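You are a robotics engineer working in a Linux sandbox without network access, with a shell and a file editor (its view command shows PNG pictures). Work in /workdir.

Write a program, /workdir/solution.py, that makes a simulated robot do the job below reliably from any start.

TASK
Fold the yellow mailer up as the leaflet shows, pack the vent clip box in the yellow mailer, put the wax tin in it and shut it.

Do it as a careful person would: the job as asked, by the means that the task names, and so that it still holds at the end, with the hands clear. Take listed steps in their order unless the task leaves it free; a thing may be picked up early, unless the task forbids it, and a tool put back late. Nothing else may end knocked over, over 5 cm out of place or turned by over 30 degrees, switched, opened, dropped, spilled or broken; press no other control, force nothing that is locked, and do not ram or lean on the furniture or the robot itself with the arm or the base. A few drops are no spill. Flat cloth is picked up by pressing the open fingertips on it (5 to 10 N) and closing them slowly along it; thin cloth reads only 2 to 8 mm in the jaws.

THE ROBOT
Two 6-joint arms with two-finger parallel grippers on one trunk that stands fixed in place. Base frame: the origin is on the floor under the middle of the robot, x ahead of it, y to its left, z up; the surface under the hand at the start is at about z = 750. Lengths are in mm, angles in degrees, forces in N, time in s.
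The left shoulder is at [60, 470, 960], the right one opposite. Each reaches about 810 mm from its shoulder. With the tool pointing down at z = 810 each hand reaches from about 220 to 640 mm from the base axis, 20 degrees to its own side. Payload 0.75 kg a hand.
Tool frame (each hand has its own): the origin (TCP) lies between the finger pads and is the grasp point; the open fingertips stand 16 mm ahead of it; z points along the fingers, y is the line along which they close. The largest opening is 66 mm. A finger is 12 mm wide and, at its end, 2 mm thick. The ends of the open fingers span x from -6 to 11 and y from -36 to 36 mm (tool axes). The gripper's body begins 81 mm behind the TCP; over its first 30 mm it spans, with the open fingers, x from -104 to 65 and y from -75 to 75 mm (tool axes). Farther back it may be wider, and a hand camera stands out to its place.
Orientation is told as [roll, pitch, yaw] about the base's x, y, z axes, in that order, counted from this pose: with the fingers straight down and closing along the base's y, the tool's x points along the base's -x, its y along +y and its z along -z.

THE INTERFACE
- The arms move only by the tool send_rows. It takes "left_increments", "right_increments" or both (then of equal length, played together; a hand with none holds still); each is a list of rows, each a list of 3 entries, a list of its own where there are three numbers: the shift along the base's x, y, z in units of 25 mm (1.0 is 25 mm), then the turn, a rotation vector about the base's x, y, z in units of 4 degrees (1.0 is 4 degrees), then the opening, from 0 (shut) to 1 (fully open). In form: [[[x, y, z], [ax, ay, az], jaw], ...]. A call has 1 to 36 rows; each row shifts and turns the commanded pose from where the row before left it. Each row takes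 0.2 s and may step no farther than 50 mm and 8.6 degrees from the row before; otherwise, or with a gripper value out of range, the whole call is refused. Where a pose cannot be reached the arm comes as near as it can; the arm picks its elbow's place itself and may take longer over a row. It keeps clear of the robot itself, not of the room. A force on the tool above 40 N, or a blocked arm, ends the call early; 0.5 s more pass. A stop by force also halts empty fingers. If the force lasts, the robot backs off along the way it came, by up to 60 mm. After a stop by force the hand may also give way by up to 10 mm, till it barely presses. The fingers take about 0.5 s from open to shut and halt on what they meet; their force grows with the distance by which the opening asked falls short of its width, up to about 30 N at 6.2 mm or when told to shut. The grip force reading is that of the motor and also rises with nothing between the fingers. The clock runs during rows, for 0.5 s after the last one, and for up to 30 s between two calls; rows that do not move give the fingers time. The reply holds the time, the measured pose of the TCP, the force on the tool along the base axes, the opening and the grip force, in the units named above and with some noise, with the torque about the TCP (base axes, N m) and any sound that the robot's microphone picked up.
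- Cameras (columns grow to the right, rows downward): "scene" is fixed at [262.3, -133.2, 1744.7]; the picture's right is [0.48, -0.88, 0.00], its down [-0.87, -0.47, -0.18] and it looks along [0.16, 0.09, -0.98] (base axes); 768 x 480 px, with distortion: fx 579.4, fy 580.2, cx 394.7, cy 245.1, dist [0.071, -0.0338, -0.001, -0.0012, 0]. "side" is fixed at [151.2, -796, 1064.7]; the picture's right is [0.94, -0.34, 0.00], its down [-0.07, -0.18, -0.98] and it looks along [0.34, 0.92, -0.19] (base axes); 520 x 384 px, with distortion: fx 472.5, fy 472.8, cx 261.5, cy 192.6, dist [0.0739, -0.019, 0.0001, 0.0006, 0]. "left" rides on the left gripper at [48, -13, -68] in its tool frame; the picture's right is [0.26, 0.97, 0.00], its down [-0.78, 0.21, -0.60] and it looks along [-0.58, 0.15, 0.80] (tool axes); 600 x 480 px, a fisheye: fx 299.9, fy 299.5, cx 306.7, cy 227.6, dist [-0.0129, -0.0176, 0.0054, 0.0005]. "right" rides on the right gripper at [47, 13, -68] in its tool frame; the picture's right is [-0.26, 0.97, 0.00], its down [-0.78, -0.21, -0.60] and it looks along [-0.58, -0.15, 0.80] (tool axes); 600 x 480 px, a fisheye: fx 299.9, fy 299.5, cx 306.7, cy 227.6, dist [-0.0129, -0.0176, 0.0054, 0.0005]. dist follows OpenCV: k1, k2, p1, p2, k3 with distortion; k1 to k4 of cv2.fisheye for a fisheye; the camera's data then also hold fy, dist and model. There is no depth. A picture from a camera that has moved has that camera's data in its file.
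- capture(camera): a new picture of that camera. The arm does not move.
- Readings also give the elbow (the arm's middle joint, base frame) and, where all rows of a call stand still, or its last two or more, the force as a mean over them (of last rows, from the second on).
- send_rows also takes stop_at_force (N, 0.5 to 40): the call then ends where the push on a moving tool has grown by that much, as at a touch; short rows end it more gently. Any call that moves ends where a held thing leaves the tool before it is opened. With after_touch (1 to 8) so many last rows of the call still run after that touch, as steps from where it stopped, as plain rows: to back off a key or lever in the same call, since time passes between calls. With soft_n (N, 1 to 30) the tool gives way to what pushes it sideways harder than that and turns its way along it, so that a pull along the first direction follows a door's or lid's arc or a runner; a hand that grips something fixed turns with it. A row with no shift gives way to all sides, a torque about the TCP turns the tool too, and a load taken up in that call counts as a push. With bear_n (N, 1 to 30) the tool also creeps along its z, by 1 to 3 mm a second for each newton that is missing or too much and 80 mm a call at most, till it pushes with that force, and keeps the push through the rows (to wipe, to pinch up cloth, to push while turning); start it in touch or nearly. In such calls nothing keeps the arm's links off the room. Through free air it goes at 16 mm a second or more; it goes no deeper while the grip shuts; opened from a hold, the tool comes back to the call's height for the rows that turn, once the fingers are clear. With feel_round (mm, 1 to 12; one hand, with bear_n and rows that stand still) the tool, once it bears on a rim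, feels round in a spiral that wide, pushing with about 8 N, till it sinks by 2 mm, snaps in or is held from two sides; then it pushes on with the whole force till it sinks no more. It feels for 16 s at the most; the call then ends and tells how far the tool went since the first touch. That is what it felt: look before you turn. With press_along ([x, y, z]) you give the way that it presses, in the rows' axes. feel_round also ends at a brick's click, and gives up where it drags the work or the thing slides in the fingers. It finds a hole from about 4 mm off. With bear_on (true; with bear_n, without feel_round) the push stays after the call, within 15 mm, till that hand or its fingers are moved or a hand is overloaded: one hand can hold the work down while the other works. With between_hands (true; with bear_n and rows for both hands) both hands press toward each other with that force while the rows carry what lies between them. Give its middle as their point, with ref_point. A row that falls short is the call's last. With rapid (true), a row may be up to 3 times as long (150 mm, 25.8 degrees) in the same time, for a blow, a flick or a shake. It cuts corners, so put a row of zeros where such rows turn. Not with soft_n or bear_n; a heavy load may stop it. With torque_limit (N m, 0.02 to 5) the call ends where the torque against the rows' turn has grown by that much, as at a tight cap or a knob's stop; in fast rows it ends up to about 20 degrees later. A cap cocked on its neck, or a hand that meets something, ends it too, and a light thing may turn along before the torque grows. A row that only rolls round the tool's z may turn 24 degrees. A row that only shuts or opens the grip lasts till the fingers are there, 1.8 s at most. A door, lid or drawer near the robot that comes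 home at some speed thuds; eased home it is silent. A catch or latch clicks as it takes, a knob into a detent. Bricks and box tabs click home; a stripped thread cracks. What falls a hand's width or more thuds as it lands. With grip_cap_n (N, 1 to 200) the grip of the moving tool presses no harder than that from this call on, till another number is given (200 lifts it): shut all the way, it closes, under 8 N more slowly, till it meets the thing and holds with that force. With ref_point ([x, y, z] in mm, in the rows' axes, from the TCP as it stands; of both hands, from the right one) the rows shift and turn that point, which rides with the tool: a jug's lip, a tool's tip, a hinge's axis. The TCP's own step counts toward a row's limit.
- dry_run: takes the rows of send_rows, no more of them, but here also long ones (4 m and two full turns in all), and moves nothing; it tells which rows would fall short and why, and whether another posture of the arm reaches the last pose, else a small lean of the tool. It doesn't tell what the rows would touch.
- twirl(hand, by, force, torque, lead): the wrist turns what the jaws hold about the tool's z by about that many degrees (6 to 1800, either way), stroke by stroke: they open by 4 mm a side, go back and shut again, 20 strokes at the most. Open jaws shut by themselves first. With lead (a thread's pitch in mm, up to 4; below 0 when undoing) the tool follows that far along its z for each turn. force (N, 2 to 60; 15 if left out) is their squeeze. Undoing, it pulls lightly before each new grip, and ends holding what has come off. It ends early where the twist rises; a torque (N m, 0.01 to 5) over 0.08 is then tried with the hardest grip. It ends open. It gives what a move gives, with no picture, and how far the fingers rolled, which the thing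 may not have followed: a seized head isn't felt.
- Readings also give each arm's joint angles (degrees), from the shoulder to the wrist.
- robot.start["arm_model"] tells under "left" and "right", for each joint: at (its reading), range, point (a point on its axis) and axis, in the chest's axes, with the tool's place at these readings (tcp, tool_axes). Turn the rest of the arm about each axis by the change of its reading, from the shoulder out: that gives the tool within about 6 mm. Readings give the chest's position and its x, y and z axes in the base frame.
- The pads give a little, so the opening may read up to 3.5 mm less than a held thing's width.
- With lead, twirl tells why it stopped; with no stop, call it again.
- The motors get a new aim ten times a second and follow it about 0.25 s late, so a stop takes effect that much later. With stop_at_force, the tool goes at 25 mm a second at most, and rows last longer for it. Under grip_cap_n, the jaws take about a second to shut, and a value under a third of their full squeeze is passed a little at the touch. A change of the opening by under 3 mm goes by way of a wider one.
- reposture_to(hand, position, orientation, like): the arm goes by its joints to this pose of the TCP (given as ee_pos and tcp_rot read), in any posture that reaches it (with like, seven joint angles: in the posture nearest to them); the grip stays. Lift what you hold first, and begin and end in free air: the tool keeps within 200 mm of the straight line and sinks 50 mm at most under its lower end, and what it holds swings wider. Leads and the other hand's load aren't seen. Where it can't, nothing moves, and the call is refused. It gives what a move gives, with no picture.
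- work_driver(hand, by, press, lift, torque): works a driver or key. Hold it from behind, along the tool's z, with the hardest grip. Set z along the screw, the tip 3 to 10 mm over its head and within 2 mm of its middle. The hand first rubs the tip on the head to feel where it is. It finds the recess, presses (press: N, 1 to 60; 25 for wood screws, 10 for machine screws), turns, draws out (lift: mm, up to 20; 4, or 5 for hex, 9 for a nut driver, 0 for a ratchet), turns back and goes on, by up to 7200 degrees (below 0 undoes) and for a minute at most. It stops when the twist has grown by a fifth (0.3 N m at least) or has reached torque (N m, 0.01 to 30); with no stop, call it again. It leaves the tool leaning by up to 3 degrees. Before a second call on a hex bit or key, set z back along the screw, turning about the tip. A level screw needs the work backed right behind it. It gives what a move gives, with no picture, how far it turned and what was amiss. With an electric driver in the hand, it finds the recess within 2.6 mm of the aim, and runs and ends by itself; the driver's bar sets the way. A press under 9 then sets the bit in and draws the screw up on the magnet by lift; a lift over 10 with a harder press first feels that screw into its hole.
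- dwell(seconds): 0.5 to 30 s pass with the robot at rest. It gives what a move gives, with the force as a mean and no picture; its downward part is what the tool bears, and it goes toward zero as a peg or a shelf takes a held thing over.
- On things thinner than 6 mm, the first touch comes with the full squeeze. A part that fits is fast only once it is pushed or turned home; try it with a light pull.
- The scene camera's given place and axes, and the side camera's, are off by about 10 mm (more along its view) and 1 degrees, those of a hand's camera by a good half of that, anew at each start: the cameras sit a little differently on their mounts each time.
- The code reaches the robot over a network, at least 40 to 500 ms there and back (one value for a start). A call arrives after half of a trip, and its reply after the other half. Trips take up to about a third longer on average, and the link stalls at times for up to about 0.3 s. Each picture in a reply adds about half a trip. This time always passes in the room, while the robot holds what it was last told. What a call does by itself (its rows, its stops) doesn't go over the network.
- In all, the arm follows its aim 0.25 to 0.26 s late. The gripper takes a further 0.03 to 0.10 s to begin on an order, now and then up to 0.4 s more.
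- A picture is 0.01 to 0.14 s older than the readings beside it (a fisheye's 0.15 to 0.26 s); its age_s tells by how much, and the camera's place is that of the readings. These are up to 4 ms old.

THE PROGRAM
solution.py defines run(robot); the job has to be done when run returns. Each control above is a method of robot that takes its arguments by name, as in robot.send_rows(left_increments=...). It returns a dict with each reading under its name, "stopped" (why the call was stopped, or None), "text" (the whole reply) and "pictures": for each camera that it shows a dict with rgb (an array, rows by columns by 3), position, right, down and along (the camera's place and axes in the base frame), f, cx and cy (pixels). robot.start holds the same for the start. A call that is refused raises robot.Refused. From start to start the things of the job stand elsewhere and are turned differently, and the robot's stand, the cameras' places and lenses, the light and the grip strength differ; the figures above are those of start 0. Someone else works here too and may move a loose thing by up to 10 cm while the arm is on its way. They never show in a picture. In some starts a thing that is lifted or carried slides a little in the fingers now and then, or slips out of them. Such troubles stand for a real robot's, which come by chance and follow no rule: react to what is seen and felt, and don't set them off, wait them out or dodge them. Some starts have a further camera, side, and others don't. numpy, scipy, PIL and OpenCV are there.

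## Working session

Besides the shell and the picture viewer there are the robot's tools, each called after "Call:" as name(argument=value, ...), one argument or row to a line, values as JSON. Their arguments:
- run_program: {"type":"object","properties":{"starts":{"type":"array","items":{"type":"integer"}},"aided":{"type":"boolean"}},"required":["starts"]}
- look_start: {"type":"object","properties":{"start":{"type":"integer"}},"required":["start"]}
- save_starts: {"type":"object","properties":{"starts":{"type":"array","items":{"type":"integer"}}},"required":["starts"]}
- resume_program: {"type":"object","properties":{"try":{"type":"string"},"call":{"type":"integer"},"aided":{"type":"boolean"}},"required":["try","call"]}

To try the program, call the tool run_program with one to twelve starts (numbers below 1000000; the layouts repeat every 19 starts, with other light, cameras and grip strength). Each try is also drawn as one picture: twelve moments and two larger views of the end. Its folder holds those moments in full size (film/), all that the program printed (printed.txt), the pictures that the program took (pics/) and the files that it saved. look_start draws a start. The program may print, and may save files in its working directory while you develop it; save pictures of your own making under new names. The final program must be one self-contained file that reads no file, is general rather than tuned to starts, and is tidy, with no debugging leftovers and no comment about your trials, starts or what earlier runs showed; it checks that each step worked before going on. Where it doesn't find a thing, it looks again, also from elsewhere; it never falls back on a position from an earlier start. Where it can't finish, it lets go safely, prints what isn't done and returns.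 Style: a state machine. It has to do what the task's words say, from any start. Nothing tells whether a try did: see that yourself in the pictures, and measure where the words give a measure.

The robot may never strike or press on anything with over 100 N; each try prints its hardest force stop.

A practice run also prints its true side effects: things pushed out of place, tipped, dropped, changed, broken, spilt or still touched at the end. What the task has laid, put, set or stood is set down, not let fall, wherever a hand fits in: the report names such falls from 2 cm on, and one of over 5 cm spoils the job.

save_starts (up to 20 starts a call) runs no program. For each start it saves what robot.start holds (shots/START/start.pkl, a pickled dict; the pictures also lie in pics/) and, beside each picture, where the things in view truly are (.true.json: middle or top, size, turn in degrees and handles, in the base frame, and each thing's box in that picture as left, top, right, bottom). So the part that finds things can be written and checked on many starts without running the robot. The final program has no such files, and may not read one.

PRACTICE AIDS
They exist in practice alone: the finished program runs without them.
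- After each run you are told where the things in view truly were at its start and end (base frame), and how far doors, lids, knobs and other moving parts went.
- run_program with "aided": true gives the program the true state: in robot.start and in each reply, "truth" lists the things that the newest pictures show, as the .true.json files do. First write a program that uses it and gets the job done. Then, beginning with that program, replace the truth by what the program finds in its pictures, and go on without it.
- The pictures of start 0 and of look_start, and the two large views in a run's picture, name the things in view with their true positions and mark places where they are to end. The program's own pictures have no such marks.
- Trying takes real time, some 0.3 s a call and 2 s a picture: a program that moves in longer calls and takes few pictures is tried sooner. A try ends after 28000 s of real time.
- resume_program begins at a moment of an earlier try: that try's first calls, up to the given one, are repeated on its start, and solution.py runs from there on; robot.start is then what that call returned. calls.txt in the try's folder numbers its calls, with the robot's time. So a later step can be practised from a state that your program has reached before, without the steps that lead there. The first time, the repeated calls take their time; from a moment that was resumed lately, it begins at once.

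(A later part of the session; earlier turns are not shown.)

```bash
cd /workdir; cat prog/60_poses.py; cat prog/50_motion.py; cat prog/70_bench.py
```

```text
# ---------------------------------------------------------------- tool poses in the mailer's frame

def sin(degrees):
    return math.sin(math.radians(degrees))


def cos(degrees):
    return math.cos(math.radians(degrees))


def leaning(tilt, toward=0.0):
    """The way from the fingertips to the wrist: tilt off upright, toward 0 = to the right, 90 = away from the robot."""
    return np.array([sin(tilt) * sin(toward), -sin(tilt) * cos(toward), cos(tilt)])


def tip_at(point, shaft, camera_side, y=0.0):
    """The right hand's pose with the point y of the line between its fingertips at this place."""
    return pose(facing(-np.asarray(shaft, float), camera_side), point) @ pose(None, (-FINGER_X, -y, -TIP))


def pressing(u, v, z, tilt, toward):
    """Both fingertips level at height z, the hand leaning outward."""
    shaft = leaning(tilt, toward)
    return tip_at((u, v, z + 5 * sin(tilt)), shaft, shaft * (1, 1, 0))


def slanted(back, out):
    """The way from the fingertips to the wrist, leaning by these angles toward the robot and outward."""
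    return unit((-math.tan(math.radians(back)), -math.tan(math.radians(out)), 1))


def on_front(angle, r, v, off=2.0):
    """A point r up the front wall and off outside its middle plane."""
    return np.array([-HALF_DEPTH - r * cos(angle) - off * sin(angle), v, CARD / 2 + r * sin(angle) - off * cos(angle)])


def lifted(local, height):
    return pose(None, (0, 0, height)) @ local


def on_back(angle, r, v, off=2.0):
    return on_front(angle, r, v, off) * (-1, 1, 1)


def poking(point, tilt, toward, roll=0.0, y=0.0):
    """The fingertips at this point, the hand leaning outward with its camera underneath, then rolled."""
    shaft = leaning(tilt, toward)
    return tip_at(point, shaft, turn(shaft, roll) @ leaning(90, toward), y)


def hooking(point, back, out):
    """The near finger's tip at this point, the open hand closing along the mailer's depth."""
    return tip_at(point, slanted(back, out), -Y, FULL_GAP / 2)


def backed(local, distance):
    """A tool pose drawn back along its fingers."""
    return local @ pose(None, (0, 0, -distance))


def behind(panel, angles, u, v, off=2.0):
    """The point that lies off mm behind a panel's middle plane, at (u, v) of the flat blank."""
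    return apply(panel_poses(angles)[panel], (u, v, CARD / 2 - off))


def inward(panel, angles):
    """The way in which a panel is pushed to fold it."""
    return panel_poses(angles)[panel][:3, 2]


def crease_force(angle, rest, length, r):
    """The force (N) that holds a crease of this length at this angle, r mm from it."""
    return min(angle - rest, 0.5 * angle) * length * 0.022 / r


def pinching(angle):
    """The front wall, standing at this angle, between the fingers."""
    return tip_at(on_front(angle, 30, -35, 0), turn(Y, angle - 90) @ leaning(18, 0), -Y)


def on_ears(front, back, ear):
    """Pose and gap with which the fingers lie across the top edges of both ears."""
    angles = {'front': front, 'back': back, 'right front ear': ear, 'right back ear': ear}
    near, far = (behind('right %s ear' % wall, angles, way * (HALF_DEPTH + 46.2), -EAR_HINGE - 34, 0)
                 for wall, way in (('front', -1), ('back', 1)))
    middle, line = (near + far) / 2, far - near
    level = poking(middle, 66, 0) @ pose(None, (-8, 0, 15))
    return about(middle, Y, -math.degrees(math.atan2(line[2], line[0]))) @ level, line[0] - 15


# Stages of rolling a side: the outer wall's angle, that of the two creases above it, how far along the inner
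# wall the finger lies, the hand's lean outward and toward the robot, and the gap.
ROLL = ((20, 4, 42, 48, -5, 0), (35, 8, 42, 48, -3, 0), (52, 14, 42, 46, 0, 10), (70, 24, 42, 42, 4, 35),
        (84, 36, 42, 36, 9, 54), (88, 47, 42, 28, 14, 54), (90, 60, 43, 18, 21, 48), (90, 72, 46, 10, 27, 40))


def rolling(outer, inner, s, out, back, gap):
    """One finger behind the inner wall; the other comes to lie behind the outer wall."""
    point = behind('right inner', side_angles('right', outer, inner, inner), -10 + inner / 8, -INNER_HINGE - s, 2.5)
    return tip_at(point, slanted(back, out), -X, gap / 2 + 0.7)


def side_angles(hand, outer, top, inner):
    return {hand + ' outer': outer, hand + ' top': top, hand + ' inner': inner}


def cupping(outer):
    """The fingers round a side that is curled but leans outward."""
    lean = 90 - outer
    middle = apply(about((0, -HALF_WIDTH, CARD / 2), X, lean), (-4, -74, 48))
    return tip_at(middle, slanted(17 - lean / 2, 23 + lean * 2 / 3), -X)


def astride(z, v=-89, out=0):
    """A side wall between the fingers."""
    return tip_at((12 - z / 2, v, z), slanted(29, out), -X)


def on_lid(back=88):
    """The upright lid between the fingers, which reach down past the tuck."""
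    return tip_at(behind('lid', {'back': back}, LID_HINGE + 72, -22, 0), turn(Y, 90 - back) @ leaning(25, 0), -Y)


def at_wing(angle, toward, gap, back=88, e=32):
    """The near fingertip behind a lid wing; the far finger passes behind the lid."""
    angles = {'back': back, 'right wing': angle}
    point = behind('right wing', angles, LID_HINGE + 50, -WING_HINGE - e, 2.2)
    return poking(point, 66, toward, 0, gap / 2 + 0.7)


def with_tuck(lid, tuck):
    """The tuck between the fingers, which came down on it when it stood upright."""
    upright = tip_at(behind('tuck', {'back': 88}, TUCK_HINGE + 14, -22, 0), turn(Y, 2) @ leaning(22, 0), -Y)
    before, after = panel_poses({'back': 88}), panel_poses({'back': 88, 'lid': lid, 'tuck': tuck})
    return after['tuck'] @ inverse(before['tuck']) @ upright


def on_tuck(lid, tuck):
    """A point on the tuck's outside."""
    return behind('tuck', {'back': 90, 'lid': lid, 'tuck': tuck}, TUCK_HINGE + 32, -26)


def on_top(lid, s=30):
    """A point on the lid's outside, s mm from the tuck's crease."""
    return behind('lid', {'back': 90, 'lid': lid}, TUCK_HINGE - s, -26)


def lid_hand(point, lean, y):
    """The hand above the lid, closing along the mailer's depth and leaning toward the robot."""
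    return tip_at(point, turn(Y, -lean) @ leaning(21 - lean / 3, 0), -Y, y)


def on_corner(lid, tuck, play=0.0):
    """Pose and gap with the near fingertip on the tuck and the far one on the lid, or so far behind it."""
    near, normal = on_tuck(lid, tuck), inward('lid', {'back': 90, 'lid': lid})
    line = on_top(lid) - near
    lean = max(-10, math.degrees(math.atan2(line[2], line[0])))
    gap = min(FULL_GAP, line @ normal / (normal @ (cos(lean), 0, sin(lean))) + play - 1.5)
    return lid_hand(near, lean, gap / 2 + 0.7), gap


def packing(place, height):
    """The fingertips at this height over a place (x, y, yaw), the hand leaning back from the way that yaw points."""
    along = turn(Z, place[2]) @ X
    return tip_at((place[0], place[1], height), Z * cos(17) - along * sin(17), along)


def moved(shift, local):
    return pose(None, shift) @ local


def beside(local):
    """A tool pose moved outward till the hand passes clear of the mailer."""
    return moved((0, min(0, GATE[1, 3] - local[1, 3]), 0), local)


def hand_balls(arm, gap):
    """Balls (x, y, z, radius in the tool's frame) that together fill the hand."""
    balls = [(0, 0, -125, 36), (0, 0, -175, 36), (-81, 0, -106, 33), (54, -13 * arm.side, -79, 19)]
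    for side in (1, -1):
        balls += [(FINGER_X, side * (gap / 2 + 1 + back / 4), TIP - back, 4 + back / 4) for back in (0, 10, 22, 40, 62)]
        balls += [(x, side * y, -92, 16) for x in (-10, 10) for y in (20, 42, 62)]
    return np.array(balls, float)


REST = poking((-10, -215, 150), 48, -15)
LID_VIEW = poking((-25, -215, 150), 48, 0)
ON_FLAP = pressing(0, -162, 2, 36, 0)
UNDER_FLAP = tip_at((-14, -203, 9), slanted(-5, 45), -X)
BELOW_FLAP = rolling(9, 2, 42, 48, -5, 0)
ABOVE_SIDE = astride(80, -91, 14)
ON_SIDE = pressing(-6, -89, 61, 76, 0)
AT_SIDE = poking((-4, -97.5, 38), 52, 0)
GATE = packing((-35, -225, 0), 100)


# ---------------------------------------------------------------- moving the arms

FULL_GAP = 66.0
NO_PUSH = (0, 0, 0)
MIRROR = np.diag([1.0, -1.0, 1.0, 1.0])
SAG = np.array([0, 0.148, 0.125, 0.5, 0.45, 0.3])          # degrees per N m of weight
PLAY = np.array([0.15, 0.19, 0.15, 0.14, 0.17, 0.08])      # degrees a joint trails by friction
PLAY_BY_LOAD = np.array([0, 0.078, 0.07, 0.1, 0.2, 0])
STIFFNESS = np.array([1.5, 4.6, 4.0, 0.5, 1.5, 0.5])       # N m per degree


class Trouble(Exception):
    """A step could not be done."""


class Refusal(Trouble):
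    """The robot would not make a move."""


class Arm:
    """One arm: its true pose from the readings, and commands that make up for sag and friction."""

    def __init__(self, hand, reply):
        self.hand = hand
        self.side = SIDE[hand]
        self.bias = np.zeros(6)
        self.mount = NOMINAL_MOUNT[hand]
        self.gap = FULL_GAP
        self.read(reply)
        self.reset()

    def read(self, reply):
        near = np.delete(np.array(reply[self.hand + '_joint angles'], float), 2)
        self.q = solve_joints(self.hand, reading_pose(reply, self.hand), near)
        self.width = reply[self.hand + '_width']
        self.grip = reply[self.hand + '_grasp_force']
        self.force = np.array(reply[self.hand + '_ft_force'], float)

    def halt(self):
        """Aim at where the arm is."""
        self.goal = self.q.copy()
        self.trail = np.zeros(6)
        self.push = np.zeros(3)

    def reset(self):
        """The robot itself has set its command to where the arm is."""
        self.halt()
        self.sent = self.command(self.q, self.trail, self.push)

    @property
    def tool(self):
        return tool_pose(self.hand, self.q + self.bias)

    @property
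    def aim(self):
        return tool_pose(self.hand, self.goal + self.bias)

    @property
    def lag(self):
        return np.linalg.norm(self.tool[:3, 3] - self.aim[:3, 3])

    @property
    def camera(self):
        return self.tool @ self.mount

    def command(self, q, trail, push):
        weight = weight_torques(self.hand, q)
        torque = jacobian(self.hand, q)[:3].T @ push * (0.18 / math.pi)
        return q + SAG * weight + trail * (PLAY + PLAY_BY_LOAD * np.abs(weight)) + torque / STIFFNESS

    def rows(self, steps, free):
        """Rows for steps of (true pose, gap in mm, push in N)."""
        rows = []
        last = self.q if free else self.goal
        before = tool_pose(self.hand, self.sent)
        for target, self.gap, self.push in steps:
            self.goal = solve_joints(self.hand, target, self.goal + self.bias) - self.bias
            self.trail = np.clip(self.trail + (self.goal - last) / 0.12, -1, 1)
            last = self.goal
            self.sent = self.command(self.goal, self.trail, self.push)
            after = tool_pose(self.hand, self.sent)
            excess = max(np.divide(apart(before, after), (45, 8)))
            if excess > 1:
                after = between(before, after, 1 / excess)
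                self.sent = solve_joints(self.hand, after, self.sent)
            rows.append([((after[:3, 3] - before[:3, 3]) / 25).tolist(),
                         (to_rotvec(after[:3, :3] @ before[:3, :3].T) / 4).tolist(),
                         float(np.clip(self.gap / FULL_GAP, 0, 1))])
            before = after
        return rows

    def learn(self):
        """After a move through free air, what is left of the error is put down to the command."""
        self.sent = self.sent + 0.7 * (self.q - self.goal)


class Path:
    """Steps for one arm, one for each row, built up from where the arm was last sent.

    With a frame, poses and pushes are given in it, written for the right hand and mirrored for the left.
    """

    def __init__(self, arm, frame=None):
        self.arm = arm
        self.flip = MIRROR if frame is not None and arm.side > 0 else np.eye(4)
        self.frame = np.eye(4) if frame is None else frame @ self.flip
        self.end, self.gap, self.push = arm.aim, arm.gap, arm.push
        self.steps = []

    def placed(self, local):
        return self.frame @ local @ self.flip

    def local(self, placed):
        return inverse(self.frame) @ placed @ self.flip

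    @property
    def here(self):
        return self.local(self.end)

    @property
    def reached(self):
        return self.local(self.arm.tool)

    def to(self, target=None, gap=None, push=None, speed=25.0, rows=1):
        target = self.end if target is None else self.placed(target)
        gap = self.gap if gap is None else gap
        push = self.push if push is None else self.frame[:3, :3] @ np.asarray(push, float)
        length, angle = apart(self.end, target)
        count = max(rows, math.ceil(length / speed), math.ceil(angle / min(5.5, 1.0 + speed / 2)))
        for k in range(1, count + 1):
            t = k / count
            self.steps.append((between(self.end, target, t), self.gap + (gap - self.gap) * t,
                               self.push + (push - self.push) * t))
        self.end, self.gap, self.push = target, gap, push
        return self

    def swing(self, target, gap=None):
        """Go to a pose joint by joint."""
        poses = sweep(self.arm.hand, self.end, self.placed(target))
        return self.through(map(self.local, poses), gap=gap, push=NO_PUSH, speed=30)

    def by(self, shift, **options):
        return self.to(pose(None, shift) @ self.here, **options)

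    def through(self, targets, **options):
        for target in targets:
            self.to(target, **options)
        return self

    def wait(self, rows):
        self.steps += [(self.end, self.gap, self.push)] * rows
        return self


class Body:
    """The robot's two arms and its cameras."""

    def __init__(self, robot):
        self.robot = robot
        self.arms = {hand: Arm(hand, robot.start) for hand in HANDS}
        self.heard = ''

    def read(self, reply):
        self.heard += reply['text']
        for arm in self.arms.values():
            arm.read(reply)

    def send(self, *paths, free=False):
        """Play the paths together. Free paths touch nothing, so their errors can be learnt from."""
        count = max(len(path.steps) for path in paths)
        arms = [path.wait(count - len(path.steps)).arm for path in paths]
        first = 0
        while first < count:
            before = [dict(vars(arm)) for arm in arms]
            rows = {path.arm.hand + '_increments': path.arm.rows(path.steps[first:first + 36], free and first == 0)
                    for path in paths}
            try:
                reply = self.robot.send_rows(**rows)
            except self.robot.Refused as refusal:
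                for arm, state in zip(arms, before):
                    vars(arm).update(state)
                raise Refusal('a move was refused (%s)' % refusal)
            self.read(reply)
            short = max(map(float, re.findall(r'short by ([\d.]+) mm', reply['text'])), default=0.0)
            if reply['stopped'] or short > 6:
                for arm in self.arms.values() if reply['stopped'] else arms:
                    arm.reset()
                if 'left the tool' not in (reply['stopped'] or ''):
                    raise Trouble('a move was stopped' if reply['stopped'] else 'a pose was out of reach')
                first += max(1, int(re.search(r'row (\d+)', reply['stopped']).group(1)))
            elif max(arm.lag for arm in arms) > (25 if free else 60):
                for arm in arms:
                    arm.halt()
                raise Trouble('a hand did not get there')
            else:
                first += 36
        for arm in arms if free else ():
            arm.learn()

    def reaches(self, path):
        """Whether the arm could follow the start of a path, also if that lay a little nearer to the robot."""
        steps = [(pose(None, (-3, 0, 0)) @ target, gap, push) for target, gap, push in path.steps[:36]]
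        rows = copy.copy(path.arm).rows(steps, False)
        return 'fall short' not in self.robot.dry_run(**{path.arm.hand + '_increments': rows})['text']

    def unwind(self, arm):
        """If the wrist has flipped over, take the arm back to its usual posture, high above the table."""
        if np.abs(arm.q - usual_joints(arm.hand, tool_pose(arm.hand, arm.q))).max() > 45:
            position = [330, 300 * arm.side, 1080]
            like = np.insert(usual_joints(arm.hand, pose(DOWN, position)), 2, 0).tolist()
            try:
                self.read(self.robot.reposture_to(hand=arm.hand, position=position, orientation=[0, 0, 0], like=like))
            except self.robot.Refused as refusal:
                raise Refusal('a move was refused (%s)' % refusal)
            arm.reset()

    def move(self, *paths, within=None):
        """Move through free air, and if asked settle to within so many mm."""
        self.send(*(path.wait(1) for path in paths), free=True)
        for _ in range(3 if within else 0):
            late = [path.arm for path in paths if path.arm.lag > within]
            if late:
                self.send(*(Path(arm).wait(2) for arm in late), free=True)

    def dwell(self, seconds):
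        self.read(self.robot.dwell(seconds=seconds))

    def picture(self, camera):
        return self.robot.capture(camera=camera)['pictures'][camera]


# ---------------------------------------------------------------- knowing where things are

class Bench:
    """The robot at its table: what it knows of the mailer and the things, and its ways of looking."""

    def __init__(self, robot):
        self.body = Body(robot)
        self.left, self.right = self.arms = tuple(self.body.arms[hand] for hand in HANDS)
        self.frame = self.home = self.scene = self.table = None
        self.angles = dict.fromkeys(CREASES, 0.0)
        self.slack = {}         # creases that may have sprung since the last look, and by about how much
        self.guesses = []       # ways in which the last step may have left them
        self.locked = ()        # walls that the sides hold upright
        self.holding = {}       # for each hand that holds the mailer: how it holds it
        self.carried = None     # the thing in a hand, that hand's arm, and the pose in which it took the thing

    def path(self, arm):
        return Path(arm, self.frame)

    def other(self, arm):
        return self.left if arm is self.right else self.right

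    def park(self, x=290, y=340):
        self.body.move(*(Path(arm).swing(pose(DOWN, (x, y * arm.side, 1050)), gap=FULL_GAP) for arm in self.arms))

    def rest(self, *arms, place=REST):
        """Take hands to where they wait beside the mailer and look at it."""
        self.body.move(*(Path(arm, self.home).swing(place, gap=FULL_GAP) for arm in arms))

    def find_blank(self):
        """The flat blank's rough place, and the scene picture with its camera's pose in the blank's frame."""
        for x, y in ((290, 340), (250, 480), (330, 430)):
            self.park(x, y)
            picture = self.body.picture('scene')
            place, score = search_blank(picture, camera_pose(picture))
            camera, edges = fit_blank(picture, inverse(flat_pose(*place)) @ camera_pose(picture))
            if score > 0.8 and edges:
                return place, picture, camera
        raise Trouble('the flat mailer is not seen')

    def calibrate(self):
        """Measure the arms' and cameras' errors against the flat blank."""
        place, scene_picture, scene = self.find_blank()
        above = flat_pose(place[0], np.clip(place[1], -70, 70), place[2] / 2)
        views, mounts = [], {}
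        for arm in self.arms:
            shots = []
            for at, along, camera_side in (((20, -70, 150), (0, 0.2, -1), (-1, 0, 0)),
                                           ((30, -60, 90), (0.3, 0.7, -1), (-1, 0, 0)),
                                           ((-10, -40, 80), (0.1, 0.5, -1), (-0.3, -1, 0)),
                                           ((-20, -90, 80), (0.1, -0.1, -1), (-0.5, -1, 0)),
                                           ((0, -70, 90), (0.6, 0.3, -1), (-1, -0.3, 0))):
                self.body.move(Path(arm, above).to(pose(facing(along, camera_side), at)).wait(1))
                shots.append((self.body.picture(arm.hand), arm.width, arm.q))
            self.body.move(Path(arm).to(pose(DOWN, (290, 340 * arm.side, 1000))))
            mounts[arm.hand], share = fit_fingers([shot[:2] for shot in shots], NOMINAL_MOUNT[arm.hand])
            for picture, _, q in shots:
                seen, edges = fit_blank(picture, inverse(flat_pose(*place)) @ tool_pose(arm.hand, q) @ mounts[arm.hand])
                if edges:
                    views.append((arm.hand, q, seen))
            if share < 0.6 or sum(view[0] == arm.hand for view in views) < 3:
                raise Trouble('the %s camera could not be measured' % arm.hand)
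        frame, parts, errors = solve_calibration(views, mounts, place)
        self.note('calib', np.abs(errors).max(0), len(views), parts['left'][0], parts['right'][0])
        again = fit_blank(self.body.picture('scene'), scene)[0]
        if np.abs(errors).max() > 5 or np.linalg.norm(apply(again @ inverse(scene), np.zeros(3))) > 1.5:
            raise Trouble('the views of the flat mailer do not agree')
        for arm in self.arms:
            arm.bias, arm.mount = parts[arm.hand]
        self.frame, self.scene = frame, frame @ scene
        self.table = Table(scene_picture, self.scene, frame)
        if self.table.edge is None:
            raise Trouble("the table's edge is not seen")
        self.home = flat_pose(self.table.edge + 95, np.clip(frame[1, 3], -10, 30), 0)

    def expect(self, angles, slack=25, *others):
        """Note where creases should stand now, or may else; a wide slack has the next look try their whole range."""
        self.angles.update(angles)
        self.slack.update(dict.fromkeys(angles, slack))
        self.guesses += [angles, *others] if others else []

    def best_fit(self, views):
        fits = [Fit(views, self.frame, self.angles, self.slack).settle()]
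        if fits[0].share < 0.65:
            fits.append(Fit(views, self.frame, self.angles, self.slack))
            fits[1].search(views[0])
            fits[1].settle()
        best = max(fits, key=lambda fit: fit.merit)
        for guess in self.guesses:
            slack = {**self.slack, **dict.fromkeys(guess, 7)}
            fits.append(Fit(views, best.state(best.x)[0], {**self.angles, **guess}, slack).settle())
        return max(fits, key=lambda fit: fit.merit)

    def look(self):
        """Measure the mailer's place and its slack creases with the scene camera and both hand cameras."""
        for shift in ((0, -40, 20), (15, -20, 80), None):
            views = [View(self.body.picture('scene'), self.scene)]
            views += [View(self.body.picture(arm.hand), arm.camera) for arm in self.arms]
            fit = self.best_fit(views)
            self.seen(fit)
            if fit.share > 0.5 and fit.count > 80 and fit.doubt[:2].max() < 2:
                self.frame, self.angles = fit.state(fit.x)
                self.slack, self.guesses = {name: min(slack, 6) for name, slack in self.slack.items()}, []
                return
            idle = [arm for arm in self.arms if arm.hand not in self.holding]
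            if shift is None or not idle:
                raise Trouble('the mailer is not seen as expected')
            self.rest(*idle, place=moved(shift, LID_VIEW))

    def spot(self, thing, arm, near, foot=TABLE, reach=120, least=0.65):
        """A thing's place as a hand's camera sees it near a point, or None."""
        picture = self.body.picture(arm.hand)
        fingers = finger_mask(picture, arm.mount, arm.width)
        place = thing.find(picture, arm.camera, around(near, reach), foot, fingers, least)
        self.spotted(thing, place, arm.hand)
        return place

    def find(self, thing):
        """A thing's place on the table: from above, else with the hands elsewhere, else with their cameras."""
        area = (self.table.edge + 15, 620, -420, 420)
        for x, y in ((None, None), (290, 340), (250, 480)):
            if x:
                self.park(x, y)
            place = thing.find(self.body.picture('scene'), self.scene, area, TABLE)
            self.spotted(thing, place, 'scene')
            if place is not None:
                return place
        for arm in self.arms:
            for x, y in ((330, 260), (450, 260), (300, 120)):
                self.body.move(Path(arm).to(pose(DOWN, (x, y * arm.side, 1030))))
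                place = self.spot(thing, arm, (x + 70, y * arm.side), reach=150, least=thing.least)
                if place is not None:
                    self.park()
                    return place
            self.park()
        raise Trouble('the %s is not seen' % thing.name)

    def note(self, *words): pass
    def seen(self, fit): pass
    def spotted(self, thing, place, camera): pass
    def see(self, *a, **k): pass
```

```bash
cd /workdir; cat prog/30_model.py; cat n6.py; cat fake.py; cat ed.py; cat tail.py; python3 tail.py 065 shl | cut -c1-220 | head -120
```

```text
# ---------------------------------------------------------------- the mailer as hinged panels

TABLE, CARD = 750.0, 3.0
HALF_DEPTH, HALF_WIDTH, WALL = 46.5, 93.2, 59.2
EAR_HINGE, WING_HINGE = 90.0, 82.0
LID_HINGE, TUCK_HINGE = HALF_DEPTH + WALL, 195.4
TOP_HINGE, INNER_HINGE = 152.3, 159.1


def mirrored(half):
    """A whole outline from its left half."""
    return list(half) + [(u, -v) for u, v in reversed(half)]


def make_panels():
    """For each panel: its parent, a point of its crease, the crease's axis and the outline, all in the flat blank."""
    panels = {
        'floor': (None, (0, 0), Z, mirrored([(-HALF_DEPTH, HALF_WIDTH), (HALF_DEPTH, HALF_WIDTH)])),
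        'front': ('floor', (-HALF_DEPTH, 0), Y,
                  mirrored([(-95, 2), (-100, 8.8), (-105.1, 10), (-105.1, EAR_HINGE), (-HALF_DEPTH, EAR_HINGE)])),
        'back': ('floor', (HALF_DEPTH, 0), -Y, mirrored([(HALF_DEPTH, EAR_HINGE), (LID_HINGE, EAR_HINGE)])),
        'lid': ('back', (LID_HINGE, 0), -Y, mirrored([(LID_HINGE, WING_HINGE), (TUCK_HINGE, WING_HINGE)])),
        'tuck': ('lid', (TUCK_HINGE, 0), -Y,
                 mirrored([(TUCK_HINGE, 76.7), (234, 76.7), (242, 74.6), (247.4, 69), (249.4, 61)]))}
    ear = [(50.5, EAR_HINGE), (50.5, 128.7), (54, 132), (87.7, 132), (103, 107.5), (103.5, EAR_HINGE)]
    for hand, s in SIDE.items():
        for name, parent, crease, outline in (
                ('front ear', 'front', EAR_HINGE, [(-u, v) for u, v in ear]),
                ('back ear', 'back', EAR_HINGE, ear),
                ('outer', 'floor', HALF_WIDTH,
                 [(-47.7, HALF_WIDTH), (-47.7, TOP_HINGE), (47.7, TOP_HINGE), (47.7, HALF_WIDTH)]),
                ('top', hand + ' outer', TOP_HINGE,
                 [(-44, TOP_HINGE), (-43.7, INNER_HINGE), (43.7, INNER_HINGE), (44, TOP_HINGE)]),
                ('inner', hand + ' top', INNER_HINGE,
                 [(-43.7, INNER_HINGE), (-41, 216.2), (41, 216.2), (43.7, INNER_HINGE)]),
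                ('wing', 'lid', WING_HINGE, [(109.4, WING_HINGE), (112.3, 93.6), (118.9, 105.1), (134, 121.5),
                                             (146.8, 132), (171.7, 132), (188.9, WING_HINGE)])):
            panels[hand + ' ' + name] = (parent, (0, s * crease), s * X, [(u, s * v) for u, v in outline])
    return {name: (parent, np.r_[point, CARD / 2], axis, np.array(outline, float))
            for name, (parent, point, axis, outline) in panels.items()}


PANELS = make_panels()
CREASES = [name for name in PANELS if name != 'floor']


def panel_poses(angles):
    """For each panel, the motion from its place in the flat blank to its place at these crease angles."""
    poses = {'floor': np.eye(4)}
    for name in CREASES:
        parent, point, axis, _ = PANELS[name]
        poses[name] = poses[parent] @ about(point, axis, angles.get(name, 0.0))
    return poses


def flat_pose(x, y, yaw):
    """A frame on the table; the mailer's lies under the middle of its floor, with u away from the robot."""
    return pose(turn(Z, yaw), (x, y, TABLE))


def flat_place(frame):
    return np.array([frame[0, 3], frame[1, 3], math.degrees(math.atan2(frame[1, 0], frame[0, 0]))])


BORDERS = {name: ConvexHull(panel[3]).equations for name, panel in PANELS.items()}


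def outside(name, points):
    """How far points of the flat blank lie outside a panel (below zero inside)."""
    return (points[..., :2] @ BORDERS[name][:, :2].T + BORDERS[name][:, 2]).max(-1)


def card_distance(points, angles):
    """The distance from points in the mailer's frame to the nearest card."""
    local = {name: apply(inverse(t), points) for name, t in panel_poses(angles).items()}
    return np.min([np.hypot(np.maximum(outside(name, p), 0), p[..., 2] - CARD / 2) for name, p in local.items()], 0)
import sys; sys.argv=['x','0']
exec(open('n5.py').read().split("for y in")[0].split("\n",1)[1])
for y in (-10,30):
  for u in (0,25):
    for lid,tuck in ((52,50),(34,64),(57,75)):
        print(y,u,lid,tuck); j=at('shut_lid',y,lid=lid,tuck=tuck,left_wing=95,right_wing=95); j.angles['back']=90; j.frame=flat_pose(350+u,y,0); j.hold_box(j.left); j.raise_lid(j.right); j.rest(j.right)
        for r in REC: r['free']=True
        report(REC[:4] if u else REC)
# fake.py x y [x y ...]: play the job with a perfect robot, check joints and clearances
exec(open('pg.py').read())
np.set_printoptions(precision=0,suppress=True)
class FR:
    class Refused(Exception): pass
    start=pickle.load(open('shots/14/start.pkl','rb'))
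REC=[]
class FB(Body):
    def send(self,*paths,free=False):
        n=max(len(p.steps) for p in paths); job=self.job
        rec=dict(label=job.state+'/'+[f.function for f in inspect.stack() if f.function not in('send','move','carry')][0],free=free,frame=job.frame,angles=dict(job.angles),q={h:a.q for h,a in self.arms.items()},steps={h:[(a.aim,a.gap)]*n for h,a in self.arms.items()},moving=[p.arm.hand for p in paths])
        for p in paths:
            p.wait(n-len(p.steps)); a=p.arm; rec['steps'][a.hand]=[x[:2] for x in p.steps]
            for r in a.rows(p.steps,False):
                if np.linalg.norm(r[0])>1.95 or np.linalg.norm(r[1])>2.1: print('BIG ROW',rec['label'],np.linalg.norm(r[0]),np.linalg.norm(r[1]))
            a.q=a.goal.copy(); a.width=max(a.gap,9 if "seat" in rec["label"] else 2) if not job.carried else job.carried[0].width
        REC.append(rec); self.t+=n*.2+.8*math.ceil(n/36)
    def dwell(self,s): self.t+=s
    def reaches(self,p): return True
    def unwind(self,a): pass
import inspect
class FJ(Job):
    def __init__(s,blank,box,tin):
        super().__init__(FR); s.body.__class__=FB; s.body.job=s; s.body.t=0; s.frame=flat_pose(*blank); s.home=flat_pose(350,np.clip(blank[1],-25,30),0); s.where={BOX:np.array(box,float),TIN:np.array(tin,float)}; s.state='place_blank'; s.looks=0; s.park()
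    def enter(s): print(s.state,end=" ")
    def look(s): s.looks+=1; s.body.t+=1.5
    def seat_tabs(s,arm): s.body.heard='click'*(s.tries[s.state]>1+(s.state=="left_side")); arm.width=9; return Job.seat_tabs(s,arm)
    def find(s,t): return s.where[t]
    def spot(s,t,arm,near,*a,**k): return np.r_[near[:2],s.where[t][2]] if not s.is_inside(np.r_[near[:2],0]) else np.r_[apply(s.frame,(3,t.berth,0))[:2],0]
def report(REC,near=6,low=None):
    for rec in REC:
        for h in rec['moving']:
            st=rec['steps'][h]; oh=[x for x in HANDS if x!=h][0]; worst={}; q=rec['q'][h]; q5=999; bad=''; reach=0
            for k,(T,g) in enumerate(st):
                q,txt=joints(h,T,q); q5=min(q5,abs(q[4])); reach=max(reach,np.linalg.norm(T[:3,3]-199.7*T[:3,2]-(60,470*SIDE[h],960)))
                if '!!' in txt: bad=txt
                if k%2 and k<len(st)-1 or k and np.allclose(T,st[k-1][0]): continue
                if low is not None: low.append((rec['label'],np.concatenate([apply(inverse(rec['frame'])@T,x[2]) for x in hulls(h,g).values()])))
                oT,og=rec['steps'][oh][k]
                for d,p,t in gclear(h,T,g,rec['frame'],rec['angles'],(oh,oT,og) if np.linalg.norm(oT[:3,3]-T[:3,3])<300 else None,near+10):
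                    card=not t.startswith(('table','stand','other'))
                    if d>near and not t.startswith('other'): continue
                    if not rec['free'] and (card or p in('f+','f-') and t=='table'): continue
                    if card and p in('f+','f-') and k<3: continue
                    key=(p,t.split('[')[0])
                    if d<worst.get(key,(99,))[0]: worst[key]=(d,k)
            o=['%s-%s %.0f@%d/%d'%(*a,d,k,len(st)) for a,(d,k) in sorted(worst.items(),key=lambda x:x[1])[:3]]
            if o or bad or q5<14 or reach>592: print('  %s %s:'%(rec['label'],h[0]),'; '.join(o),bad,'q5=%.0f'%q5 if q5<14 else '','reach %.0f'%reach if reach>592 else '')
if __name__=='__main__':
    y=float(sys.argv[1]); j=FJ((370,y,0),(555,y+215,-10),(555,y-215,0)); j.run(); print('t',j.body.t,'looks',j.looks,'calls',len(REC))
    low=[]; report(REC,low=low); pickle.dump(low,open('low.pkl','wb'))
def sub(f,*pairs):
    s=open('/workdir/prog/'+f).read()
    for a,b in zip(pairs[::2],pairs[1::2]):
        assert a in s,(f,a); s=s.replace(a,b)
    open('/workdir/prog/'+f,'w').write(s)
def between(f,a,b,new):
    s=open('/workdir/prog/'+f).read(); i=s.index(a); j=s.index(b,i) if b else len(s)
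    open('/workdir/prog/'+f,'w').write(s[:i]+new+s[j:])
# tail.py run marker [n]: the condensed logs from a state on, with earlier troubles
import re,subprocess,sys,glob
for d in sorted(glob.glob('/workdir/runs/%s_*'%sys.argv[1])):
    s=d.split('start')[1]
    o=subprocess.run(['python3','/workdir/sm.py',sys.argv[1],s],capture_output=True,text=True).stdout
    o=re.sub(r' (LT|LI|RW|LW) \d+(\(\d+\))?',lambda m: m.group(0) if m.group(1)[1]=='W' and not 84<int(m.group(0).split()[1].split('(')[0])<112 else '',o)
    i=o.find(sys.argv[2]+'@'); print('##',s,' ; '.join(x[:300] for x in o[:i].split(' ; ') if re.search('While|FORCED|repost|!',x))[:900],'...',o[i-2:].strip()[:int(sys.argv[3]) if len(sys.argv)>3 else 1500])
## 115  ... 25shl@362 <squeezed> <slid> |[17 -2 0] FORCED deep hold <hold> <sq open> M[-12 -3 -3] B 85 LID 14 TUCK 79 While shutting the lid: the lid does not go home. ; 26shl@382 |[3 -5 -17] F 84 LID -2 TUCK 78 <squeeze
## 116  ... 23shl@333 <squeezed> <slid> |[18 2 -0] e[2 1 0] FORCED deep hold <hold> M[-2 -1 -0] <sq open> M[-12 -4 -3] LID 11 TUCK 78 While shutting the lid: the lid does not go home. ; 24shl@355 |[7 -2 -15] e[2 1 0] F 8
## 122  ... 27shl@431 <squeezed> RT 77 <slid> RT 77 |[17 -0 0] RT 82(77) <hold> RT 77 FORCED shallow tuck <sq open> F 81 LID 71 TUCK 70 RT 77 While shutting the lid: the lid does not go home. ; 28shl@451 |[17 -3 -0] F 83
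## 123  ... 25shl@373 <squeezed> <slid> |[15 0 -0] <hold> <sq open> LID 70 TUCK 94 While shutting the lid: FORCED after enter. ; 26shl@395 |[16 -1 -0] LID 38 TUCK 58 LW 78(96) <hold> |[15 -2 -0] LID 39 LW 78(96) <raised>
## 125  ... 26shl@376 <squeezed> <slid> |[15 2 1] <hold> FORCED shallow tuck <sq open> F 82 LID 70 TUCK 70 While shutting the lid: the lid does not go home. ; 27shl@398 |[15 1 0] F 84 LID 46 TUCK 63 <hold> TUCK 48 |[15 1
```

```bash
cd /workdir; python3 tail.py 065 shl 2500; cat n5.py; cat sm.py
```

```text
## 115  ... 25shl@362 <squeezed> <slid> |[17 -2 0] FORCED deep hold <hold> <sq open> M[-12 -3 -3] B 85 LID 14 TUCK 79 While shutting the lid: the lid does not go home. ; 26shl@382 |[3 -5 -17] F 84 LID -2 TUCK 78 <squeezed> <slid> |[15 -0 0] F 85 <hold> <raised> M[4 2 3] LID -22 TUCK 59 RT 78 |[21 2 4] F 84 B 86 LID -12 TUCK 64 RT 82(78) <sq open> M[-17 -2 -6] LID 8 TUCK 86 RT 78 While shutting the lid: the lid does not go home. ; 27shl@421 |[7 -1 -10] F 85 LID -2 TUCK 86 RT 82(78) <squeezed> RT 78 <slid> RT 78 |[17 -0 0] F 85 RT 82(78) <hold> RT 78 <raised> LID -36 TUCK 76 RT 77 |[18 2 1] F 85 B 86 LID -21 TUCK 70 RT 82(77) <sq open> M[-15 -3 -4] LID 11 TUCK 88 RT 77 While shutting the lid: the lid does not go home. ; 28shl@460 |[5 -2 -15] F 85 LID -3 TUCK 88 LW 81 RT 82(77) RI 98(102) <squeezed> RT 77 RI 102 <slid> RT 77 RI 102 |[16 -0 0] F 85 RT 82(77) RI 98(102) <hold> RT 77 <raised> LID -40 TUCK 81 RT 77 |[16 1 1] F 85 B 86 LID -24 TUCK 77 RT 82(77) <sq open> M[-13 -3 -3] B 86 LID 11 TUCK 89 RT 77 RI 103 While shutting the lid: the lid does not go home. ; 29shl@496 |[2 -3 -14] F 85 LID -4 TUCK 89 LW 81 RT 82(76) RI 98(103) <squeezed> RT 76 RI 103 <slid> RT 76 RI 103 |[16 -0 1] F 85 RT 82(76) RI 98(103) <hold> RT 76 <raised> LID -40 TUCK 84 RT 76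 |[17 1 1] F 85 B 87 LID -25 TUCK 80 RT 82(76) <sq open> M[-22 -2 -11] LID 9 TUCK 90 LW 73 RT 76 RI 103 While shutting the lid: the lid does not go home. ; 30shl@535 |[0 -3 -16] F 85 LID -3 TUCK 89 LW 79 RT 82(76) RI 98(103) <squeezed> RT 76 RI 103 <slid> RT 76 RI 103 |[16 -1 0] F 86 RT 82(76) RI 98(103) <hold> RT 76 <raised> M[2 1 2] LID -38 TUCK 83 RT 75 |[19 1 2] F 85 B 86 LID -22 TUCK 78 RT 82(75) <sq open> M[-16 -2 -5] B 85 LID 14 TUCK 90 RT 75 RI 104 While shutting the lid: the lid does not go home. Not done: shutting the lid, taking the hands away. end t1300
## 116  ... 23shl@333 <squeezed> <slid> |[18 2 -0] e[2 1 0] FORCED deep hold <hold> M[-2 -1 -0] <sq open> M[-12 -4 -3] LID 11 TUCK 78 While shutting the lid: the lid does not go home. ; 24shl@355 |[7 -2 -15] e[2 1 0] F 84 LID -2 TUCK 76 <squeezed> <slid> |[17 2 0] e[2 1 0] F 84 <hold> M[-2 -1 -0] <raised> TILT[4 -2 0] LID -26 TUCK 56 |[19 6 1] e[2 3 0] F 84 B 87 LID -14 TUCK 60 <sq open> M[-15 -5 -4] LID 11 TUCK 83 While shutting the lid: the lid does not go home. ; 25shl@392 |[11 3 -11] e[2 1 0] F 84 LID -2 TUCK 123 LW 82 <squeezed> <slid> |[18 -0 0] e[2 1 0] F 84 <hold> M[-2 -1 -0] TUCK 82 <raised> LID -34 TUCK 73 |[21 2 2] e[2 2 0] F 84 B 87 LID -22(-18) TUCK 68 <sq open> M[-18 -3 -6] B 86 LID 13 TUCK 86 While shutting the lid: the lid does not go home. ; 26shl@433 |[10 1 -11] e[2 1 0] F 85 LID -2 TUCK 84 LW 81 <squeezed> <slid> |[17 1 -0] e[3 1 0] F 84 <hold> M[-3 -1 -0] <raised> TILT[2 -1 0] LID -37 TUCK 73 |[18 3 1] e[2 2 0] F 85 B 86 LID -20 TUCK 68 <sq open> M[-12 -3 -4] B 85 LID 13 TUCK 87 While shutting the lid: the lid does not go home. ; 27shl@473 |[4 -0 -13] e[2 1 -0] F 85 LID -3 TUCK 81 LW 77 <squeezed> <slid> |[17 1 0] e[2 1 0] F 85 <hold> M[-2 -1 -0] LW 83 <raised> LID -39 TUCK 76 LW 83 |[18 2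 1] e[2 1 0] F 85 B 87 LID -24 TUCK 75 <sq open> M[-25 -3 -12] LID 10 TUCK 87 LW 76 RT 78 While shutting the lid: the lid does not go home. ; 28shl@510 |[4 3 -15] e[2 1 -0] F 85 LID -3 TUCK 87 LW 78 RT 82(78) <squeezed> RT 78 <slid> RT 78 |[18 1 0] e[3 1 -0] F 85 RT 82(78) <hold> M[-2 -1 -0] RT 78 <raised> LID -37 TUCK 75 RT 78 |[20 2 2] e[2 1 0] F 84 B 86 LID -20 TUCK 71 RT 82(78) <sq open> M[-17 -2 -6] B 86 LID 14 TUCK 87 RT 78 While shutting the lid: the lid does not go home. Not done: shutting the lid, taking the hands away. end t1247
## 122  ... 27shl@431 <squeezed> RT 77 <slid> RT 77 |[17 -0 0] RT 82(77) <hold> RT 77 FORCED shallow tuck <sq open> F 81 LID 71 TUCK 70 RT 77 While shutting the lid: the lid does not go home. ; 28shl@451 |[17 -3 -0] F 83 LID 47 TUCK 59 RT 82(77) <hold> TUCK 47 RT 77 |[16 -4 0] F 83 LID 47 TUCK 56(47) RT 82(77) <raised> M[2 1 1] TILT[3 -2 0] LID -17 TUCK 41 RT 77 |[20 -3 2] F 83 B 85 LID -4 TUCK 44 RT 82(77) <sq open> M[2 0 0] LID 84 TUCK 50 RT 77 <home> F33 M[3 0 0] TUCK 28 RT 77 While shutting the lid: the lid does not go home. ; 29shl@480 |[24 -3 3] F 83 LID 50 TUCK 45 RT 82(77) RI 98(102) RW 118(96) <hold> RT 77 |[23 -4 3] F 83 LID 52 RT 82(77) RW 118(96) <raised> TILT[5 -3 -0] LID -18 TUCK 39 RT 77 |[23 -0 4] F 84 B 87 LID -8(-4) TUCK 41 RT 82(77) RW 114(94) <sq open> LID 70 TUCK 69 LW 127 RT 77 While shutting the lid: the lid does not go home. ; 30shl@510 |[26 -3 4] e[2 0 0] F 84 LID 49 TUCK 44 RT 82(77) RI 98(102) RW 122(94) <hold> TUCK 39 RT 77 |[24 -4 4] F 84 LID 51 RT 82(77) RW 122(94) <raised> M[1 2 -0] TILT[6 -3 0] LID -19 TUCK 39 RT 77 |[24 2 5] e[-0 2 1] TILT[3 -2 0] F 84 B 90(84) LID -14(-5) TUCK 43 RT 82(77) RW 118(92) <sq open> LID 84 TUCK 47 RT 77 <home> F33 TUCK 28 RT 77 While shutting the lid: the lid does not go home.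 ; 31shl@539 |[26 1 5] e[2 -0 0] F 85 LID 51 TUCK 40 RT 82(77) RI 98(102) RW 119(92) <hold> RT 77 |[24 -0 5] F 86 LID 53 RT 82(77) RW 119(92) <raised> TILT[6 -4 -0] LID -19 TUCK 39 RT 77 |[25 6 6] e[0 3 1] TILT[2 -1 -0] F 85 B 87 LID -8 TUCK 40 RT 82(77) RW 118(91) <sq open> LID 88 TUCK 40 LW 114 RT 77 <home> F31 TUCK 29 LW 119 RT 77 While shutting the lid: the lid does not go home. ; 32shl@571 |[27 5 6] e[2 -0 0] F 86 LID 51 TUCK 45 RT 82(77) RI 98(102) <hold> TUCK 39 RT 77 |[25 3 6] F 86 LID 53 RT 82(77) <raised> TILT[5 -3 0] LID -21 TUCK 39 RT 77 |[26 10 6] e[1 3 1] TILT[2 -1 0] F 85 B 87 LID -9 TUCK 39 RT 82(77) <sq open> LID 84 TUCK 48 RT 77 <home> F31 TUCK 29 RT 77 While shutting the lid: the lid does not go home. Not done: shutting the lid, taking the hands away. end t1498
## 123  ... 25shl@373 <squeezed> <slid> |[15 0 -0] <hold> <sq open> LID 70 TUCK 94 While shutting the lid: FORCED after enter. ; 26shl@395 |[16 -1 -0] LID 38 TUCK 58 LW 78(96) <hold> |[15 -2 -0] LID 39 LW 78(96) <raised> M[3 -2 2] LID -17 TUCK 36 |[20 -4 2] B 85 LID -7 TUCK 48 LW 80(96) <sq open> LID 77 TUCK 88 <squared> F 89 B? 91 LID 92 RT 77 |[21 -3 2] F 89 LID 95 TUCK 89 LW 80(95) RT 82(77) ; 27.retire@435 The mailer is folded, packed and shut. end t901
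## 125  ... 26shl@376 <squeezed> <slid> |[15 2 1] <hold> FORCED shallow tuck <sq open> F 82 LID 70 TUCK 70 While shutting the lid: the lid does not go home. ; 27shl@398 |[15 1 0] F 84 LID 46 TUCK 63 <hold> TUCK 48 |[15 1 0] F 83 LID 45 TUCK 61(48) <raised> TILT[5 -3 -0] LID -18 TUCK 44 |[16 4 1] F 84 B 86 LID -7(-3) TUCK 44 <sq open> LID 72 TUCK 69 LW 118 While shutting the lid: the lid does not go home. ; 28shl@429 |[15 2 0] F 84 LID 49 TUCK 38 <hold> |[15 2 0] F 84 LID 48 TUCK 36(41) <raised> TILT[5 -3 0] LID -22 TUCK 41 |[15 4 1] F 84 B 87 LID -9 TUCK 41 <sq open> LID 72 TUCK 69 LW 120 While shutting the lid: the lid does not go home. ; 29shl@459 |[15 3 -0] e[2 0 -0] F 85 LID 47 TUCK 39 <hold> |[14 3 -0] F 85 LID 48 <raised> TILT[5 -3 0] LID -21 TUCK 40 |[15 7 0] TILT[3 -2 0] F 85 B 87 LID -8 TUCK 40 <sq open> LID 84 TUCK 46 <home> F31 TUCK 31 While shutting the lid: the lid does not go home. ; 30shl@492 |[15 5 -0] e[2 -0 -0] F 87 LID 49 TUCK 55 <hold> M[-2 0 0] TUCK 44 |[14 6 0] F 87 LID 50 TUCK 53(44) <raised> TILT[6 -4 -0] LID -22 TUCK 44 |[15 10 0] e[1 2 0] TILT[3 -2 0] F 87 B 88 LID -8 TUCK 44 <sq open> LID 86 TUCK 44 <home> F30 TUCK 28 While shutting the lid: the lid does not go home. ; 31shl@525 |[17 9 1] e[2 -0 -0] F 87 LID 50 TUCK 49 <hold> TUCK 39 |[16 10 1] F 88 LID 51 TUCK 49(39) <raised> TILT[4 -3 -0] LID -24 TUCK 39 |[17 12 1] e[1 2 0] TILT[2 -1 -0] F 88 B 88 LID -9 TUCK 39 <sq open> LID 85 TUCK 45 While shutting the lid: the lid does not go home. Not done: shutting the lid, taking the hands away. end t1222
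import sys; sys.argv=['x','0']
exec(open('fake.py').read().split("if __name__")[0])
def at(state,y,**ang):
    j=FJ((350,y,0),(555,y+215,-10),(555,y-215,0)); j.state=state
    for h in HANDS: j.angles.update({**side_angles(h,*DOUBLED),h+' front ear':90,h+' back ear':90})
    j.angles.update(front=86,back=84,**{k.replace('_',' '):v for k,v in ang.items()}); j.rest(*j.arms); REC.clear(); return j
for y in (-10,30):
    for u,kw in ((-30,dict(tuck=50,left_wing=95,right_wing=95)),(-45,dict(lid=25,tuck=78,left_wing=95,right_wing=95)),(-5,{})):
        print('shove back',y,u); j=at('shut_lid',y,**kw); j.frame=flat_pose(350+u,y,-4); j.keep_in_place(15); report(REC)
    print('lid at +22',y); j=at('right_wing',y); j.frame=flat_pose(372,y,0); j.run(); report(REC)
    for arm in (0,1):
        print('aside',y,arm); j=at('pack_box',y); j.slide_box(moved((0,120*(2*arm-1),0),j.home)); j.keep_in_place(0); report(REC)
j=at('pack_box',0)
for th,sg in ((BOX,1),(TIN,-1)):
  for yaw in ((-10,40,85,-55) if th is BOX else (0,)):
    print(th.name,yaw)
    for u in (210,170,130,100,70):
        t=time.time(); print(u,' '.join('%4.0f/%3.0f'%(g[2],c) for v in (90,120,150,180,210,250) for g,c in [j.grip_for(j.arm_for((0,sg)),th,np.array([350+u,sg*v,yaw]),j.frame)]),'%.2fs'%((time.time()-t)/6))
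# sm.py run [-a]: condensed logs
import sys,glob,re
for r in sorted(glob.glob('/workdir/runs/%s*'%sys.argv[1])):
    if len(sys.argv)>2 and sys.argv[2][0]!='-' and not any(r.endswith('start'+a) for a in sys.argv[2].split(',')): continue
    print('##',r[14:]); o=''
    for l in open(r+'/log.txt'):
        l=l.strip()
        if l.startswith('=='):
            w=l.split(); o+='\n%s.%s@%s'%(w[1],w[2],w[4]); continue
        if l.startswith('look'):
            m=re.match(r'look\d+ (\S+)/(\d+) (\[.*?\])(.*)',l); rest=m.group(4)
            o+=' |'+(' q'+m.group(1) if float(m.group(1))<.65 else '')+m.group(3)+rest; continue
        if l.startswith('spot'):
            m=re.match(r'spot\d+ (\w+) (\w+) (None|\[.*?\]) (\S+)( true\[(.*)\])?',l)
            if m.group(3)=='None' or not m.group(5): o+=' '+l[4:]
            else:
                a=list(map(float,m.group(3)[1:-1].split())); b=list(map(float,m.group(6).split()))
                if max(abs(a[0]-b[0]),abs(a[1]-b[1]))>(6 if m.group(2)=='scene' else 3) or float(m.group(4))<.74 or m.group(1)=='box' and abs((a[2]-b[3]+90)%180-90)>5: o+=' '+l[4:]
            continue
        if l.startswith(('press','calib','ahead','click True','dragged')) or 'left the tool' in l and not re.search('pack|room',o.split('\n')[-1]): continue
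        if 'heard: click' in l: o+=' click'; continue
        m=re.match(r'([\w ]+?) +(\[.*?\]) F\[(.*?)\] w(\S+)( @\d+)?(.*)',l)
        if m:
            f=max(abs(float(x)) for x in m.group(3).split()); rest=m.group(6)
            if m.group(1) in('held','put','lifted','under','tilted','clamped','front ear','back ear','front up') and f<25 and 'M[' not in rest and '-a' not in sys.argv: continue
            if m.group(1) in('lifted','tilted','front up') and '-a' not in sys.argv: continue
            if m.group(1) in('90 72','in','stroked','12 118','58 118','72 112','tuck','under','front bent','back bent','wing','home') and f<30 and '-a' not in sys.argv: continue
            o+=' <%s>%s%s'%(m.group(1),' F%.0f'%f if f>=25 else '',rest); continue
        o+=' '+l
    print(o[1:] if '-a' in sys.argv else re.sub(r'(\d+)\.(\w{1,2})\w*?_(\w)\w*@',r'\1\2\3@',o[1:]).replace('\n',' ; '))
```

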